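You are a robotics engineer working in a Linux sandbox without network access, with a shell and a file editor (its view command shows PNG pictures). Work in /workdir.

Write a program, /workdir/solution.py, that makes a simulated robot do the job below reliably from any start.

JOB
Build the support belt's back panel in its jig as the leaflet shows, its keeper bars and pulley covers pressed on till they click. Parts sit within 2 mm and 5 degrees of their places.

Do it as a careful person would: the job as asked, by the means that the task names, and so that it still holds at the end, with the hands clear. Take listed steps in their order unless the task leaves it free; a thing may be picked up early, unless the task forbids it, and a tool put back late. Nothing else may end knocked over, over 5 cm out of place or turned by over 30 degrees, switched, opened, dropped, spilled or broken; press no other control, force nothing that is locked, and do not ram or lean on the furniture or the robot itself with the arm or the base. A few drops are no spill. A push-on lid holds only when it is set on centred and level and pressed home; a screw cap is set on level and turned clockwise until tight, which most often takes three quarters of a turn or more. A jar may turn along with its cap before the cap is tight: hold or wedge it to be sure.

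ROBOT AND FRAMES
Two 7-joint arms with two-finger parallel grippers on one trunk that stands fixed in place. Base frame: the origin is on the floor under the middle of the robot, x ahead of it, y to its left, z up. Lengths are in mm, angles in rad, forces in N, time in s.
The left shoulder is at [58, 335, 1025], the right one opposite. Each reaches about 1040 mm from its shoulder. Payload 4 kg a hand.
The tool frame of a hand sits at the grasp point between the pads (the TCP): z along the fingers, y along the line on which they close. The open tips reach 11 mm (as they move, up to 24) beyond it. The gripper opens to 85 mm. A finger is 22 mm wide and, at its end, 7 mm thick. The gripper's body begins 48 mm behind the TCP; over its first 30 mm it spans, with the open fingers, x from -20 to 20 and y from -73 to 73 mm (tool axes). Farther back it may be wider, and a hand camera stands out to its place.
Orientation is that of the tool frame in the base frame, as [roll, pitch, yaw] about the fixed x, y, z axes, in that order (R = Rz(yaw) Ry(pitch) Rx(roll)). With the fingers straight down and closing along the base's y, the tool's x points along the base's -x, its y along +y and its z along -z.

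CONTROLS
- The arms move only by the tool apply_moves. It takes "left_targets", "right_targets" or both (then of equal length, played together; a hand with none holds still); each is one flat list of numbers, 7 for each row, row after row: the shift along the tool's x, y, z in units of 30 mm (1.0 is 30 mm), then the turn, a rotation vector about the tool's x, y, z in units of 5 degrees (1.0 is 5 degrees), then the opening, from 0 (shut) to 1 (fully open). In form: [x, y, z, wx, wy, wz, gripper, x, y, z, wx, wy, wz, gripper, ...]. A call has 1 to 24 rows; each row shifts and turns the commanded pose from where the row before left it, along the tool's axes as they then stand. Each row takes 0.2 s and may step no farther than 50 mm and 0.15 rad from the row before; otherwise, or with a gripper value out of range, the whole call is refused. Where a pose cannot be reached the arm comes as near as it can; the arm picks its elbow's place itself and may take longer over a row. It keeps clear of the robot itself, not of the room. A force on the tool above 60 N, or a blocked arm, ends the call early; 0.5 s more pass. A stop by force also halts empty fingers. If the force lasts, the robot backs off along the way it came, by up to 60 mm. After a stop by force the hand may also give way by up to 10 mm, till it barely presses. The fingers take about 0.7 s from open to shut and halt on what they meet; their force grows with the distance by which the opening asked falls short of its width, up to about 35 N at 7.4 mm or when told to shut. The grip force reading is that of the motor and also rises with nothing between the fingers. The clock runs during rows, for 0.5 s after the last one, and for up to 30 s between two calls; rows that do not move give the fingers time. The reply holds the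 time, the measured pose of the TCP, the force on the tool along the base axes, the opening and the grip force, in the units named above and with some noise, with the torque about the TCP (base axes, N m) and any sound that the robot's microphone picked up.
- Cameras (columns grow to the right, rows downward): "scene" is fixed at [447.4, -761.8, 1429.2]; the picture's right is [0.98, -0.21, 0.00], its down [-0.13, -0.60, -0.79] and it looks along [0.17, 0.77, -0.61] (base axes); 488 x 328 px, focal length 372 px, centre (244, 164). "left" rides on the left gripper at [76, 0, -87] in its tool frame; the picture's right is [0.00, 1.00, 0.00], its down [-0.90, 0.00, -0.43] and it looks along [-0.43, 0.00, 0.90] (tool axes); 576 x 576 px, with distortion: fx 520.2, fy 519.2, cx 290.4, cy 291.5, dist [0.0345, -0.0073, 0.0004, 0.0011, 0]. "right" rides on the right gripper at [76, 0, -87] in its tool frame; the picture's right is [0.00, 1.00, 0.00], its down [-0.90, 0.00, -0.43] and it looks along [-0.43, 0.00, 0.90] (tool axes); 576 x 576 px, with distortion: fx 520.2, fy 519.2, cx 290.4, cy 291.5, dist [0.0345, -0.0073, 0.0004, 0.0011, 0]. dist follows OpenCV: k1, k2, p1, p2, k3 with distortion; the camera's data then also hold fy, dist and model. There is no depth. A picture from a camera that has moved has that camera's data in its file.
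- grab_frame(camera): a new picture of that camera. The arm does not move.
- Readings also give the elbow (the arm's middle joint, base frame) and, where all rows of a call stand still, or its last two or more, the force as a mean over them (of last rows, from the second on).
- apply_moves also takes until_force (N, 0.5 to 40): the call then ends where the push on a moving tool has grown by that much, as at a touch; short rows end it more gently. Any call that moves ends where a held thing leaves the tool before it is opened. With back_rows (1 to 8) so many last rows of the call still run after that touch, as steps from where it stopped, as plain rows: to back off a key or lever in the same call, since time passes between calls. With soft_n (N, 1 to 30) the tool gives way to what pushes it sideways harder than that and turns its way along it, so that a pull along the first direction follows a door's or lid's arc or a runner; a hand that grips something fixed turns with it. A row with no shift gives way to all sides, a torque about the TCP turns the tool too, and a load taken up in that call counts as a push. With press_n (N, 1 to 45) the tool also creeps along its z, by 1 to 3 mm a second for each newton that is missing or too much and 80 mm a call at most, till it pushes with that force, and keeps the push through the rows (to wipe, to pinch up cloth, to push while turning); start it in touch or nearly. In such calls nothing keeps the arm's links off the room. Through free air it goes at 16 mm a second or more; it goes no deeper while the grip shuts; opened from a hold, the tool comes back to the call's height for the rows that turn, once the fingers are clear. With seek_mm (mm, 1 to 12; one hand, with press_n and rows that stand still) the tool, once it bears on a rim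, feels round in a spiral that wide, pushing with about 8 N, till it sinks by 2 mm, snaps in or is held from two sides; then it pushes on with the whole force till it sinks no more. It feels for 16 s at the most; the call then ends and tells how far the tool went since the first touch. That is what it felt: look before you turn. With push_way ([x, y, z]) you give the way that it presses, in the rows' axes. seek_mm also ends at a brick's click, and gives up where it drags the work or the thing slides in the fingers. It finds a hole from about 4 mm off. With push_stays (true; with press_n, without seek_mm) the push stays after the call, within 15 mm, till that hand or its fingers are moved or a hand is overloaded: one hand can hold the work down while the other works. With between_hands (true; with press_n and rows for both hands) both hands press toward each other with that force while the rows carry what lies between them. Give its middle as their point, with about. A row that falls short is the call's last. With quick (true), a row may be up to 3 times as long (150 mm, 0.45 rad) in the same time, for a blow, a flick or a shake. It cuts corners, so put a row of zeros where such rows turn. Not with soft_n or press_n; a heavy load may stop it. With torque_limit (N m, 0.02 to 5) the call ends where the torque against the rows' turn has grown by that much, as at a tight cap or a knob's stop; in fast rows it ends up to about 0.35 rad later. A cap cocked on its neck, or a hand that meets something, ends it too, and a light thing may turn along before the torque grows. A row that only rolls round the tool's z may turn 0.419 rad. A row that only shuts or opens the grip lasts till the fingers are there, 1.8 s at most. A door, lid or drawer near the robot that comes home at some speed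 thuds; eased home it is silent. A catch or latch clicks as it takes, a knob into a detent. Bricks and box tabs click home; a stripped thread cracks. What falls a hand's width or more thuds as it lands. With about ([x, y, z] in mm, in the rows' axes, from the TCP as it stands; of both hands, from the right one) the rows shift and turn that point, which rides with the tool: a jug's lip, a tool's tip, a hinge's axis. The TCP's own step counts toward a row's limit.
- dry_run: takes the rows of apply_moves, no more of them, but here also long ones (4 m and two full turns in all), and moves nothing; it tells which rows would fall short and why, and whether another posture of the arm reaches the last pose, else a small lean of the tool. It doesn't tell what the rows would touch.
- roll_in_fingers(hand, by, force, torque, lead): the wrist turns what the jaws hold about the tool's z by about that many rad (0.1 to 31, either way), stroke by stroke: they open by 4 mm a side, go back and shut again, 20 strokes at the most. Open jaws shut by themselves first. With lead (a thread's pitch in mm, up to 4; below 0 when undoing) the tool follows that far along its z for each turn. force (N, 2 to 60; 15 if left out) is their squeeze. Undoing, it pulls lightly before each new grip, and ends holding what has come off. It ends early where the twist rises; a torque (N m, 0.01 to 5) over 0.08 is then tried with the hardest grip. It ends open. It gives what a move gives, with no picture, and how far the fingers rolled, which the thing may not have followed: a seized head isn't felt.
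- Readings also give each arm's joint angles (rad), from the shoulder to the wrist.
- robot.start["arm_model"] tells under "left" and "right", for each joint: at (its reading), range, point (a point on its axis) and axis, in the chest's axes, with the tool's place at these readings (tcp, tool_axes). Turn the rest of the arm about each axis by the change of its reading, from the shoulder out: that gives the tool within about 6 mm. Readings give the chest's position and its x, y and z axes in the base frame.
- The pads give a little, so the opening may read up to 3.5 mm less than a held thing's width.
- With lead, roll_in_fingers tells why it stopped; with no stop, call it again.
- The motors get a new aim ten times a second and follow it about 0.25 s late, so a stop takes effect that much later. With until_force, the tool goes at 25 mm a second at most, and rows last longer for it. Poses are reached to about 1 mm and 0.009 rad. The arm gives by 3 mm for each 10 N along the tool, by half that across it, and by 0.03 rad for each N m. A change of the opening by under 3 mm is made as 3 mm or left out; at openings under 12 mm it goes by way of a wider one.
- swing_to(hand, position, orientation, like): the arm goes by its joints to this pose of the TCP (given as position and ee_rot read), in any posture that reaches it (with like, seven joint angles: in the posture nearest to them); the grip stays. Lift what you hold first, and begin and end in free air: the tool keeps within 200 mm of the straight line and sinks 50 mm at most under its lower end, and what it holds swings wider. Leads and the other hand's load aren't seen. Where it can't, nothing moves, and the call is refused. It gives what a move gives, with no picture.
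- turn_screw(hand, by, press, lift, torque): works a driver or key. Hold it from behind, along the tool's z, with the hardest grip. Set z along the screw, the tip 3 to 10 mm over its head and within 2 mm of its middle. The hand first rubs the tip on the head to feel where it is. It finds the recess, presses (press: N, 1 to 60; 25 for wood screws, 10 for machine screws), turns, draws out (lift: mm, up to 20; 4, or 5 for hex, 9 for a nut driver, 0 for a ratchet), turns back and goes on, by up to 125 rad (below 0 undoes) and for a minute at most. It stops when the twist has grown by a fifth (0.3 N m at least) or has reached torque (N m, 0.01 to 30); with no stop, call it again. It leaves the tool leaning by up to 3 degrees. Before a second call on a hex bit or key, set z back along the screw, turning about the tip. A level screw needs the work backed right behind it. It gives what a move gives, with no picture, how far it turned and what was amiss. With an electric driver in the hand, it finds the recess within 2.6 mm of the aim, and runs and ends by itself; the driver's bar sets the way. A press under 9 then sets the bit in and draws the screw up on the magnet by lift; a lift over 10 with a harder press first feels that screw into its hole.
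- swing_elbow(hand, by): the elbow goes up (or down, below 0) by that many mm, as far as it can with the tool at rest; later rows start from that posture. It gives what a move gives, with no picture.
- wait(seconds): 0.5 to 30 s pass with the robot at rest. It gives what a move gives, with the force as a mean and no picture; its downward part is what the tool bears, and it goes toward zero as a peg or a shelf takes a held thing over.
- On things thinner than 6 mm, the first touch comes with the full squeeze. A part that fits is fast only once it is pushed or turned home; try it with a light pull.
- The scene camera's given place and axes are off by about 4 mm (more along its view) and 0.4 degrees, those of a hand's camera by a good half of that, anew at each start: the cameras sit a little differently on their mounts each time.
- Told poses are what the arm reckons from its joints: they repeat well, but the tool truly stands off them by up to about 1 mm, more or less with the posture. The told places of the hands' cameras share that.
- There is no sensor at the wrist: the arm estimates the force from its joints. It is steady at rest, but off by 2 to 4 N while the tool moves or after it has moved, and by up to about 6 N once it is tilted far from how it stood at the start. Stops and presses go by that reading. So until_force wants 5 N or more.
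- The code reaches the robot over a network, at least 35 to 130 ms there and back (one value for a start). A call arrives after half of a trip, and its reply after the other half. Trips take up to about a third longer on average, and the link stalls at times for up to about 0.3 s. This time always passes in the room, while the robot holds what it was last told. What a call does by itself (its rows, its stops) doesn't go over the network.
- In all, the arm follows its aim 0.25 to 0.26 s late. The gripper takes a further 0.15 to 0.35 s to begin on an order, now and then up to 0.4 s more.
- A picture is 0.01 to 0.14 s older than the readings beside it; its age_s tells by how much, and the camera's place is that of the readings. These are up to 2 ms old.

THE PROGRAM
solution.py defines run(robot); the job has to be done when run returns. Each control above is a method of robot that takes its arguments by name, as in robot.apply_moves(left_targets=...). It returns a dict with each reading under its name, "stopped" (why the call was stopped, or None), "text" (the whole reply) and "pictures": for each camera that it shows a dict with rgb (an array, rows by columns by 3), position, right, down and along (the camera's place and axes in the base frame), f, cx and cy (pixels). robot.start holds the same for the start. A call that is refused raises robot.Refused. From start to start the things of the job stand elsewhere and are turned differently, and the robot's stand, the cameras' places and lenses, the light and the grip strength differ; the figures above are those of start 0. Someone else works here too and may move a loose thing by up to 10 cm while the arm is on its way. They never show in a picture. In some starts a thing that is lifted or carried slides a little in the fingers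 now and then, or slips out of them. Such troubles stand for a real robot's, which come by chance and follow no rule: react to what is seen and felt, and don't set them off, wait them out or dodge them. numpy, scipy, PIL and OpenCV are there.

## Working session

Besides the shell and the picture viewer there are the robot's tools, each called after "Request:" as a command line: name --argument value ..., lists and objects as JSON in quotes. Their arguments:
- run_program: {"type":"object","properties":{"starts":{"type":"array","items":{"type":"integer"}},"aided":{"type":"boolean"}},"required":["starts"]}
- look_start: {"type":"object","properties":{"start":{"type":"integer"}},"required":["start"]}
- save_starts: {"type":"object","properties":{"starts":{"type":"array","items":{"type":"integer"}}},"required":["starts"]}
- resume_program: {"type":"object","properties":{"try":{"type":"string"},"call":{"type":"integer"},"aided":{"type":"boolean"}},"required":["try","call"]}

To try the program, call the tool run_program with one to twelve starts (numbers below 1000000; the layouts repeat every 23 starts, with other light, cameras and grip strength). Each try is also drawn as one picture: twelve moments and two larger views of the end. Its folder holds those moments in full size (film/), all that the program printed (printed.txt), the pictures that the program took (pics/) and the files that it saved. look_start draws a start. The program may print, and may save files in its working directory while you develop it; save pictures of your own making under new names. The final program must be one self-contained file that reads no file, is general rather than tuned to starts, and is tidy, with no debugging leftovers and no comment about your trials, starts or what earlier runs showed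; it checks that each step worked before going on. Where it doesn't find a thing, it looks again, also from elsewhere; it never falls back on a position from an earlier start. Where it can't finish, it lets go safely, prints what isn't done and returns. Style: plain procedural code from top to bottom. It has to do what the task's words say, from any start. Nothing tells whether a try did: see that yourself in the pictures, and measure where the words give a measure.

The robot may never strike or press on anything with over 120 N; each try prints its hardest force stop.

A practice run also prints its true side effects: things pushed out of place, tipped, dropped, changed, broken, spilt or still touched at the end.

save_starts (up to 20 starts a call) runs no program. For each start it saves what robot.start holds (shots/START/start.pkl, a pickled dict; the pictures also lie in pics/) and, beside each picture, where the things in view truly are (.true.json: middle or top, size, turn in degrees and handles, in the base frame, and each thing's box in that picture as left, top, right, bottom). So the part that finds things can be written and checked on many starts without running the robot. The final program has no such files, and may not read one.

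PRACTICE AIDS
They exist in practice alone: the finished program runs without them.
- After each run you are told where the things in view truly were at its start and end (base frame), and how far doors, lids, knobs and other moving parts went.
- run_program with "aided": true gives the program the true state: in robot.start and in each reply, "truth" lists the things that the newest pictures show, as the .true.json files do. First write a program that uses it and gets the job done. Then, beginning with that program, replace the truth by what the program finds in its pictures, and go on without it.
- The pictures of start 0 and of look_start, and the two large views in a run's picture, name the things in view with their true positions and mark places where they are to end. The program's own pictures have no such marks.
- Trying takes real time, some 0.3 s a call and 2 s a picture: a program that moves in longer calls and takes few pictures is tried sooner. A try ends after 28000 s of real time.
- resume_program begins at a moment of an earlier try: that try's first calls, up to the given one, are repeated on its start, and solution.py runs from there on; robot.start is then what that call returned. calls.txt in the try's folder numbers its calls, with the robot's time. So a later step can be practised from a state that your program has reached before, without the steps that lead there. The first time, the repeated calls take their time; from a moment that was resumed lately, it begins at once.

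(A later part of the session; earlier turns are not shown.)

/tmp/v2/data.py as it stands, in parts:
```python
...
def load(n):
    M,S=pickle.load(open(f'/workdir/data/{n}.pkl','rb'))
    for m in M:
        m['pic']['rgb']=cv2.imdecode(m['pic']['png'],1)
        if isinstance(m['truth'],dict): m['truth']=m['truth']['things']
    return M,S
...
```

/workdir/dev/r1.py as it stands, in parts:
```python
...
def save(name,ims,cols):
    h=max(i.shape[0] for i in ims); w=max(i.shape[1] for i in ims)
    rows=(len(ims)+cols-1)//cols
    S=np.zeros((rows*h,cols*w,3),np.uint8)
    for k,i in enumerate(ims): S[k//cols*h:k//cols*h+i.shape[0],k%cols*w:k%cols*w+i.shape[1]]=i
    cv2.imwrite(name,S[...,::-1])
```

```bash
cd /workdir && wc -l src/*.py && cat src/g_job.py
```

```text
  278 src/a_core.py
  170 src/b_shapes.py
  208 src/c_vision.py
  239 src/d_find.py
  285 src/e_plan.py
  298 src/f_handle.py
  169 src/g_job.py
 1647 total


# ---------------------------------------------------------------- the work

MOST_GOES = 15                     # at one step
GOES_OF_A_SEARCH = 4               # what a fruitless search of the whole bench counts for


def find_and_plan(hand, kind, seat, first_look):
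    """Searches for a loose part of a kind, from one place after another; returns it and a grip on it."""
    arm = state[hand]
    asides = [(-30, 305), (-30, 120), (110, 330), (-160, 330), (-30, 480), (-160, 100), (-30, -80)]
    places = [arm["jig"][:3, 3] + (x, y * SIDE[hand], 8) for x, y in asides]
    for place in ([] if first_look is None else [np.r_[first_look[:2], places[0][2]]]) + places:
        parts = [thing for thing in survey(hand, place) if thing["kind"] == kind]
        log("survey", place, [(t["kind"], t["pose"][:3, 3].round(), round(t["score"], 2)) for t in arm["things"]])  #DEV
        if first_look is None:
            # Plain sightings of upright parts come first: the stay nearest the jig, or the part nearest the robot.
            axis = 1 if kind in STAYS else 0
            parts.sort(key=lambda part: (part["score"] < 0.62, rolled_over(part["pose"]), part["pose"][axis, 3]))
        else:
            parts.sort(key=lambda part: np.linalg.norm(part["pose"][:2, 3] - first_look[:2]))
        for part in parts:
            if not inspect(hand, part):
                log("not confirmed", part["pose"][:3, 3])  #DEV
                continue
            part = uppermost(hand, part)
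            grip = plan_grip(hand, part["kind"], part["pose"], seat, height_map(hand, but=part))
            log("part", part["pose"][:3, 3], bearing(part["pose"][:3, 0]), tilt(part["pose"]), grip and (grip["cost"], grip["direct"], grip["gap"], (inverse(part["pose"]) @ grip["tool"])[:3, 2:].T.ravel()))  #DEV
            awkward = len(state["missed"]) > 1 and state["goes"] % 3 == 0
            pull = plan_drag(hand, part, seat) if awkward or not grip else None
            if awkward or not grip: log("DRAG", pull and pull[1])  #DEV
            if pull or grip:
                return part, {"drag": pull} if pull else grip
    state["goes"] += GOES_OF_A_SEARCH - 1
    raise Setback(f"no {kind} was found that can be gripped")


def recover(hand):
    """After a setback: lays down what is still held, and lifts the hand clear."""
    arm = state[hand]
    if arm["held"] and abs(arm["gap"] - arm["held"]["width"]) < min(4, 0.7 * arm["held"]["width"]):
        rise(hand)
        try:
            return lay_down(hand)
        except Setback:
            move(hand, shifted(arm["aim"], -80 * UP), step=3, until_force=6)
    place = arm["tool"][:3, 3]
    let_go(hand)
    return place


def review(hand):
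    """Looks over the stays or pulleys that nothing holds down yet; one that is off its seat is to be done again.

    Returns False where a fallen keeper bar or cover has to be taken off them first.
    """
    arm = state[hand]
    clicked = [seat for kind, seat in state["done"] if kind in CLICKS and kind in KINDS[hand]]
    loose = [(kind, seat) for kind, seat in state["done"] if kind in KINDS[hand] and kind not in CLICKS
             and not any(kind in STAYS or abs(seat[1, 3] - lid[1, 3]) < 1 for lid in clicked)]
    if not loose:
        return True
    move(hand, viewpoint(hand, arm["jig"][:3, 3], 340, 0), gap=FULL_GAP)
    view = look(hand)
    found = shell_in([view], 3.0) is not None
    for kind, seat in loose:
        place = arm["jig"] @ seat
        frame, support = fit(SHAPE[kind], place, [view], (1.5, 1.5, 0.3, 0.3, 0.3, 0.5), (4, 3, 2))
        log("review", kind, found, (frame - place)[:2, 3], support)  #DEV
        if found and support > 0.65 and np.linalg.norm((frame - place)[:2, 3]) < 1.6:
            continue
        if is_buried(view, kind, place):
            log("BURIED", kind)  #DEV
            state["last_seen"] = place[:3, 3]
            return False
        if not is_seated(hand, kind, seat):
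            print(f"A {kind} has left its seat.")
            log("REDO", kind)  #DEV
            state["done"] = [step for step in state["done"] if step[1] is not seat]
    return True


def mount(kind, seat, only_clear=False):
    """One go at putting a part in its place. Where it only gets the part nearer to that, it notes where it lies."""
    hand = state["working"]
    part, grip = find_and_plan(hand, kind, seat, state.pop("last_seen", None))
    if "drag" in grip:
        drag(hand, *grip["drag"])
        state["last_seen"] = part["pose"][:3, 3] + grip["drag"][1]
        return
    take(hand, part, grip)
    ready = grip["direct"] and part["kind"] == kind and not only_clear
    if rolled_over(part["pose"]) == 180:
        hand_over()
        hand, ready = "right", True
    state["clicked"] = False
    if not (ready and insert(hand, seat)):
        state["last_seen"] = lay_down(hand)
        return
    let_go(hand)
    if kind in CLICKS:
        press_home(hand, kind, seat)
    if is_seated(hand, kind, seat) and (state["clicked"] or kind not in CLICKS):
        state["done"].append((kind, seat))
    else:
        print(f"The {kind} does not sit right; taking it again.")
        state["last_seen"] = apply(state[hand]["jig"], seat[:3, 3])


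def persist(step, hand):
    """Runs a step in which a hand gets its bearings, again after a setback."""
    for _ in range(3):
        try:
            return step(hand)
        except Setback as setback:
            print(f"Trying again: {setback}.")
            log("SETBACK", setback)  #DEV
    raise Setback(f"the {hand} hand could not get its bearings")


def steps_left():
    return [(kind, seat) for kind, seat in STEPS if not any(seat is other for _, other in state["done"])]


def build():
    """Works through the leaflet's steps in their order, with several goes at each."""
    for hand in SIDE:
        park(hand)
    persist(calibrate, "right")
    park("right")
    persist(calibrate, "left")
    state["working"], most_done = "left", -1
    while steps_left():
        kind = steps_left()[0][0]
        hand = "left" if kind in KINDS["left"] else "right"
        if hand != state["working"]:
            park(state["working"])
            state["working"] = hand
            persist(refind_jig, hand)
        state["goes"] = 1 if len(state["done"]) > most_done else state["goes"] + 1
        most_done = max(most_done, len(state["done"]))
        if state["goes"] > MOST_GOES:
            raise Setback(f"a {kind} could not be mounted")
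        if state["goes"] == 1: log("=====", kind, steps_left()[0][1][:3, 3])  #DEV
        try:
            if (kind in CLICKS or state["goes"] > 2) and not review(hand):
                mount(*next(step for step in steps_left() if step[0] in CLICKS), only_clear=True)
            else:
                mount(*steps_left()[0])
        except Setback as setback:
            print(f"Trying again: {setback}.")
            log("SETBACK", setback)  #DEV
            state["last_seen"] = recover(state["working"])


def run(robot):
    wake(robot)
    try:
        build()
    except (Setback, robot.Refused) as reason:
        print(f"Stopping: {reason}.")
    for hand in SIDE:
        state[hand]["aim"] = state[hand]["tool"].copy()
        if state[hand]["held"]:
            recover(hand)
        park(hand)
    missing = [kind for kind, _ in steps_left()]
    print("Not mounted: " + ", ".join(missing) + "." if missing else "The back panel is built.")
```

```bash
cd /workdir && cat runs/041_start405/pics/$(ls runs/041_start405/pics | grep right.json | tail -1); echo; python3 - <<'E'
import json,glob,os
for f in sorted(glob.glob('runs/041_start401/pics/*_right.json'))[-26:]:
    d=json.load(open(f)); print(os.path.basename(f), [round(x) for x in d['position']], [round(x,2) for x in d['along']])
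E
```

```text
{"position": [719.4, -243.2, 987.9], "right": [0.1336, -0.9911, 0.0007], "down": [-0.9911, -0.1336, 0.0028], "along": [-0.0026, -0.001, -1.0], "f": 520.2, "cx": 290.4, "cy": 291.5, "fy": 519.2, "dist": [0.0345, -0.0073, 0.0004, 0.0011, 0], "model": "radial", "age_s": 0.029}
385_right.json [691, -250, 1268] [-0.01, -0.0, -1.0]
387_right.json [746, -106, 959] [0.0, -0.0, -1.0]
389_right.json [767, -185, 960] [0.0, 0.0, -1.0]
391_right.json [779, -141, 920] [-0.01, -0.0, -1.0]
397_right.json [718, -41, 930] [-0.01, -0.01, -1.0]
399_right.json [718, -42, 915] [-0.01, -0.0, -1.0]
406_right.json [681, -17, 966] [0.0, -0.0, -1.0]
408_right.json [713, -89, 966] [0.0, -0.0, -1.0]
410_right.json [720, 56, 1080] [0.0, -0.01, -1.0]
412_right.json [691, -249, 1270] [0.0, -0.01, -1.0]
414_right.json [766, -275, 971] [-0.0, 0.0, -1.0]
416_right.json [686, -281, 971] [0.0, -0.0, -1.0]
418_right.json [728, -308, 920] [-0.0, 0.01, -1.0]
426_right.json [750, 163, 930] [-0.01, -0.0, -1.0]
428_right.json [748, 164, 913] [-0.01, -0.0, -1.0]
440_right.json [722, 205, 989] [-0.01, -0.0, -1.0]
442_right.json [721, 124, 989] [-0.01, -0.0, -1.0]
444_right.json [721, 55, 1081] [-0.0, -0.0, -1.0]
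446_right.json [690, -251, 1269] [-0.0, -0.0, -1.0]
448_right.json [821, -181, 972] [-0.01, -0.0, -1.0]
451_right.json [798, -256, 974] [-0.0, -0.0, -1.0]
453_right.json [837, -228, 919] [-0.01, 0.0, -1.0]
459_right.json [748, -53, 930] [-0.01, -0.0, -1.0]
461_right.json [748, -53, 915] [-0.01, -0.0, -1.0]
473_right.json [720, -13, 990] [-0.0, 0.0, -1.0]
475_right.json [720, -93, 989] [-0.0, 0.0, -1.0]
```

```bash
cd /workdir && cat > dev/sheet.py <<'E'
import json,glob,os,sys
import numpy as np
from PIL import Image, ImageDraw
def sheet(run, starts, out):
    rows=[]
    for s in starts:
        fs=sorted(glob.glob(f'runs/{run}_start{s}/pics/*_right.json'))
        ds=[json.load(open(f)) for f in fs]
        rev=[i for i,d in enumerate(ds) if abs(d['position'][2]-1080)<8]
        first=rev[-2]; 
        # the review before the first cover: the last review that precedes the first cover check
        chk=[i for i,d in enumerate(ds) if abs(d['position'][2]-989)<5 and i>len(ds)-45]
        r1=[i for i in rev if i<chk[0]][-1]
        pick=[r1, rev[-1], len(ds)-2, len(ds)-1]
        ims=[]
        for k,i in enumerate(pick):
            im=Image.open(fs[i].replace('.json','.png')).convert('RGB')
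            if k<2: im=im.crop((20,150,556,430)).resize((536,280))
            else: im=im.crop((100,100,476,476)).resize((280,280))
            ImageDraw.Draw(im).text((4,4),f'{s} {os.path.basename(fs[i])[:3]}',fill=(255,255,0))
            ims.append(np.array(im))
        rows.append(np.hstack(ims))
    Image.fromarray(np.vstack(rows)).save(out)
run=sys.argv[1]; starts=[int(a) for a in sys.argv[3:]]
sheet(run,starts,sys.argv[2])
E
python3 dev/sheet.py 041 /tmp/s1.png 400 401 402 403; python3 dev/sheet.py 041 /tmp/s2.png 404 405 406 407; python3 dev/sheet.py 041 /tmp/s3.png 408 409 410 411
```

```text
(no output)
```

View /tmp/s1.png

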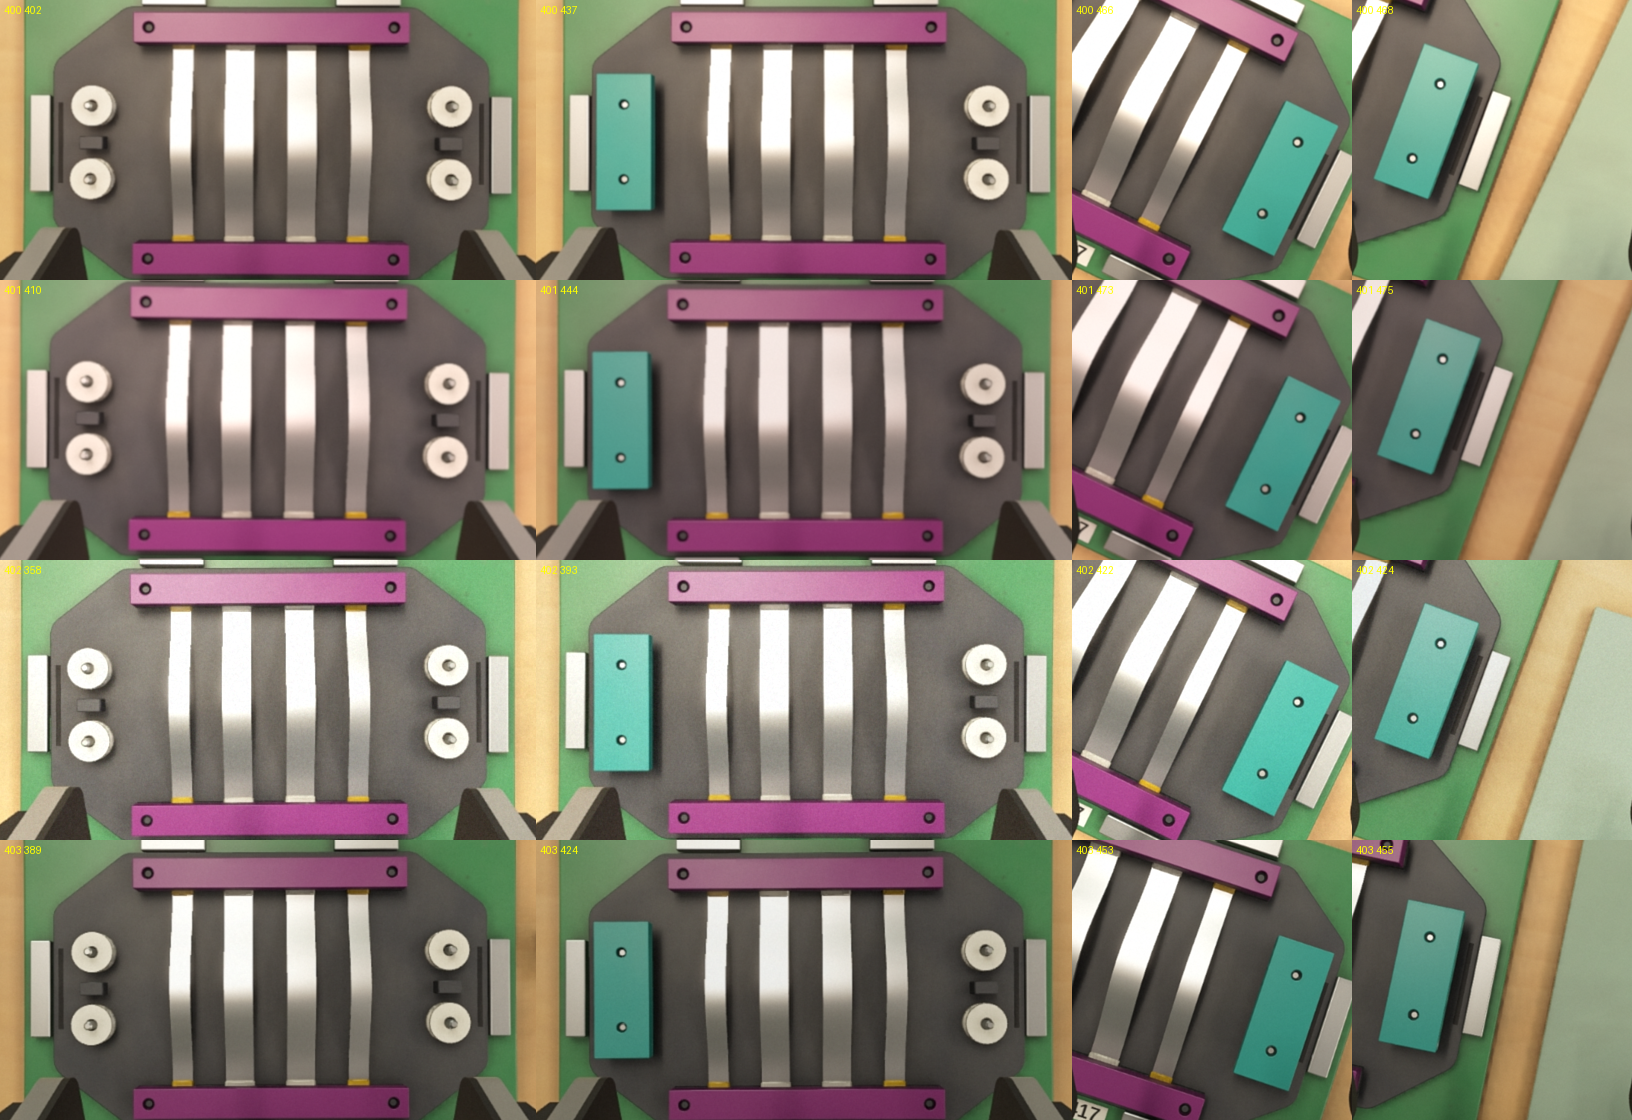

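View /tmp/s2.png

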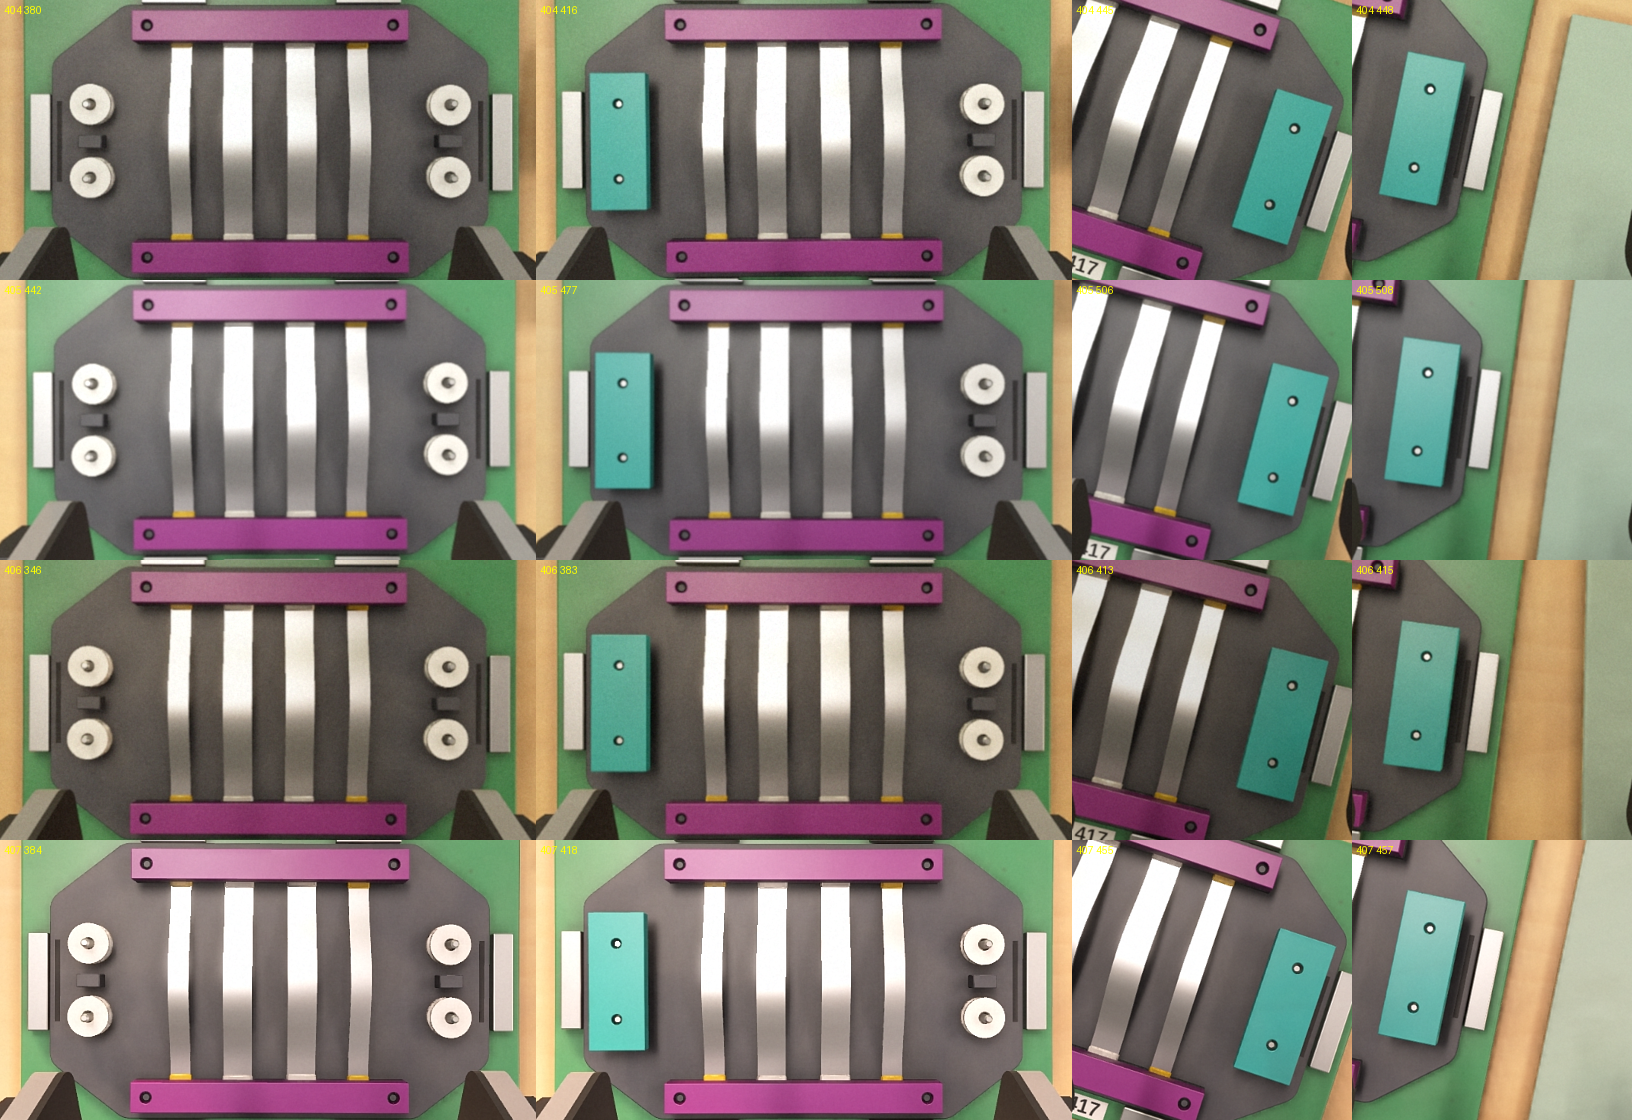

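View /tmp/s3.png

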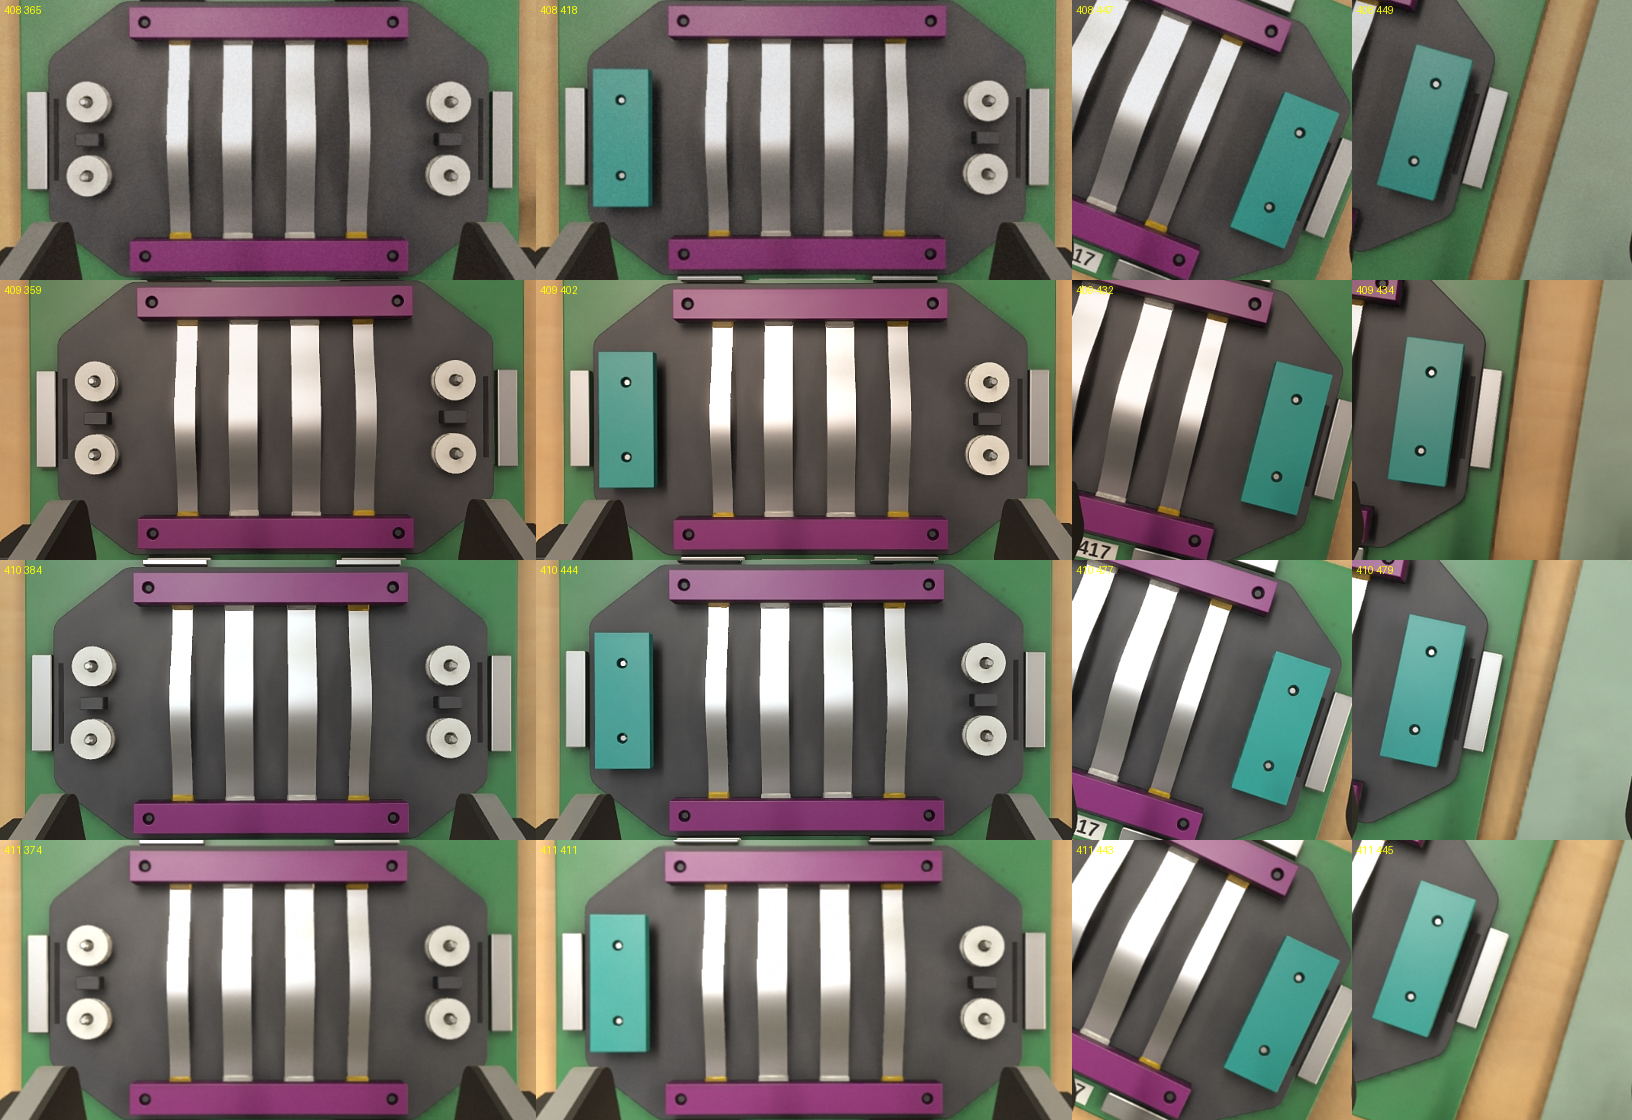

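```bash
cd /workdir && sed -n 1,3p runs/041_start405/calls.txt | cut -c1-300; sed -n 305,400p runs/041_start405/calls.txt | cut -c1-160; grep -n "def take" -A48 src/f_handle.py
```

```text
1 5.4 s apply_moves
2 6.5 s apply_moves
3 11.9 s apply_moves
305 486.3 s apply_moves
306 486.4 s grab_frame
307 488.4 s apply_moves
308 488.4 s grab_frame
309 492.9 s apply_moves
310 493.0 s grab_frame
311 494.1 s apply_moves
312 494.2 s grab_frame
313 495.9 s apply_moves
314 495.9 s grab_frame
315 496.9 s apply_moves
316 498.7 s apply_moves
317 500.4 s apply_moves
318 502.2 s apply_moves
319 505.0 s apply_moves
320 506.5 s apply_moves
321 507.7 s apply_moves
322 509.4 s apply_moves
323 509.5 s grab_frame
324 511.5 s apply_moves
325 511.5 s grab_frame
326 515.9 s apply_moves
327 516.0 s grab_frame
328 517.1 s apply_moves
329 517.2 s grab_frame
330 521.6 s apply_moves
331 521.6 s grab_frame
332 522.6 s apply_moves
333 524.4 s apply_moves
334 525.9 s apply_moves
335 527.4 s apply_moves
336 531.8 s apply_moves
337 531.8 s grab_frame
338 533.4 s apply_moves
339 533.5 s grab_frame
340 537.0 s apply_moves
341 538.6 s apply_moves
342 539.9 s apply_moves
343 541.1 s apply_moves
344 542.7 s apply_moves
345 542.8 s grab_frame
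346 544.1 s apply_moves
347 544.1 s grab_frame
348 547.5 s apply_moves
349 547.6 s grab_frame
350 552.0 s apply_moves
351 552.0 s grab_frame
352 553.2 s apply_moves
353 553.2 s grab_frame
354 555.7 s apply_moves
355 555.8 s grab_frame
356 556.7 s apply_moves
357 558.5 s apply_moves
358 560.2 s apply_moves
359 562.0 s apply_moves
360 564.9 s apply_moves
361 565.0 s grab_frame
362 566.6 s apply_moves
363 566.6 s grab_frame
364 570.4 s apply_moves
365 571.9 s apply_moves
366 573.2 s apply_moves
367 574.4 s apply_moves
368 576.0 s apply_moves
369 576.1 s grab_frame
370 577.2 s apply_moves
371 577.3 s grab_frame
372 580.0 s apply_moves
373 580.1 s grab_frame
374 584.6 s apply_moves
375 584.7 s grab_frame
376 585.9 s apply_moves
377 585.9 s grab_frame
378 587.6 s apply_moves
379 587.7 s grab_frame
380 588.8 s apply_moves
381 590.5 s apply_moves
382 592.3 s apply_moves
383 594.0 s apply_moves
384 596.2 s apply_moves
385 596.2 s grab_frame
386 597.8 s apply_moves
387 597.9 s grab_frame
388 601.6 s apply_moves
389 603.2 s apply_moves
390 604.4 s apply_moves
391 605.5 s apply_moves
392 607.2 s apply_moves
393 607.2 s grab_frame
394 608.4 s apply_moves
395 608.4 s grab_frame
396 610.2 s apply_moves
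397 610.3 s grab_frame
398 613.1 s apply_moves
399 613.1 s grab_frame
400 617.8 s apply_moves
76:def take(hand, part, grip):
77-    """Grips a part, after a last look that it still lies as it did, and lifts it."""
78-    arm, kind = state[hand], part["kind"]
79-    out = 8 * way_out(grip["tool"])
80-    above = shifted(grip["tool"], out + 25 * UP)
81-    move(hand, above, gap=grip["gap"])
82-    if not arrived(hand, above):
83-        move(hand, shifted(arm["aim"], 60 * UP))
84-        park(hand)
85-        move(hand, shifted(above, 60 * UP), above)
86-    if not arrived(hand, above):
87-        raise Setback(f"the arm does not reach the {kind}")
88-    frame, support = fit(shape_of(kind, part["pose"]), part["pose"], [look(hand)], (1.5, 1.5, 0.3, 0.5, 0.3, 1), (12, 8, 5, 3))
89-    change = twist_of(inverse(part["pose"]) @ frame)
90-    log("hover", change[:3], np.degrees(change[3:]), support)  #DEV
91-    if support < 0.25 or np.linalg.norm(change[:3]) > 3.5:
92-        raise Setback(f"the {kind} no longer lies where it did")
93-    nudge = (frame[:3, 3] - part["pose"][:3, 3]) * (1, 1, 0)
94-    frame, tool = shifted(part["pose"], nudge), shifted(grip["tool"], nudge)
95-    state["missed"].append(tool)
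96-    move(hand, shifted(tool, out + 6 * UP), step=15, rest=0)
97-    move(hand, shifted(tool, out), tool, step=3, until_force=7)
98-    if arm["tool"][2, 3] > tool[2, 3] + 2.5:
99-        raise Setback(f"the fingers met something beside the {kind}")
100-    move(hand, gap=0, rest=3)
101-    held = inverse(arm["tool"]) @ frame @ grip["turn"]
102-    arm["held"] = {"kind": kind, "width": grip["width"], "pose": squared(kind, held) if grip["direct"] else held}
103-    arm["things"] = [thing for thing in arm["things"] if thing is not part]
104-    log("gripped", arm["gap"], arm["tool"][:3, 3] - tool[:3, 3], arm["force"])  #DEV
105-    check_hold(hand)
106-    if arm["gap"] > grip["width"] + 5:
107-        raise Setback(f"the fingers hold something other than the {kind}")
108-    state["missed"].clear()
109-    lowest = apply(frame, np.vstack(bodies_of(kind)))[:, 2].min()
110-    move(hand, shifted(arm["aim"], UP * (arm["table"] + CARRY - lowest)), step=10)
111-    check_hold(hand)
112-
113-
114-def carry(hand, goal):
115-    """Carries the held part to a tool pose, well short of the leaflet; a small part goes round the stays."""
116-    arm = state[hand]
117-    x, y = arm["jig"][:2, 3]
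118-    past_stays = arm["held"]["kind"] in KINDS["right"] and arm["aim"][1, 3] < y < goal[1, 3]
119-    bend = [shifted(end, (min(x - (130 if past_stays else 20) - end[0, 3], 0), 0, 0)) for end in (arm["aim"], goal)]
120-    move(hand, *bend, goal, step=25)
121-    check_hold(hand)
122-    if not arrived(hand, goal) or abs(arm["joints"][6]) > 2.9:
123-        log("DETOUR", arm["joints"])  #DEV
124-        park(hand)
```

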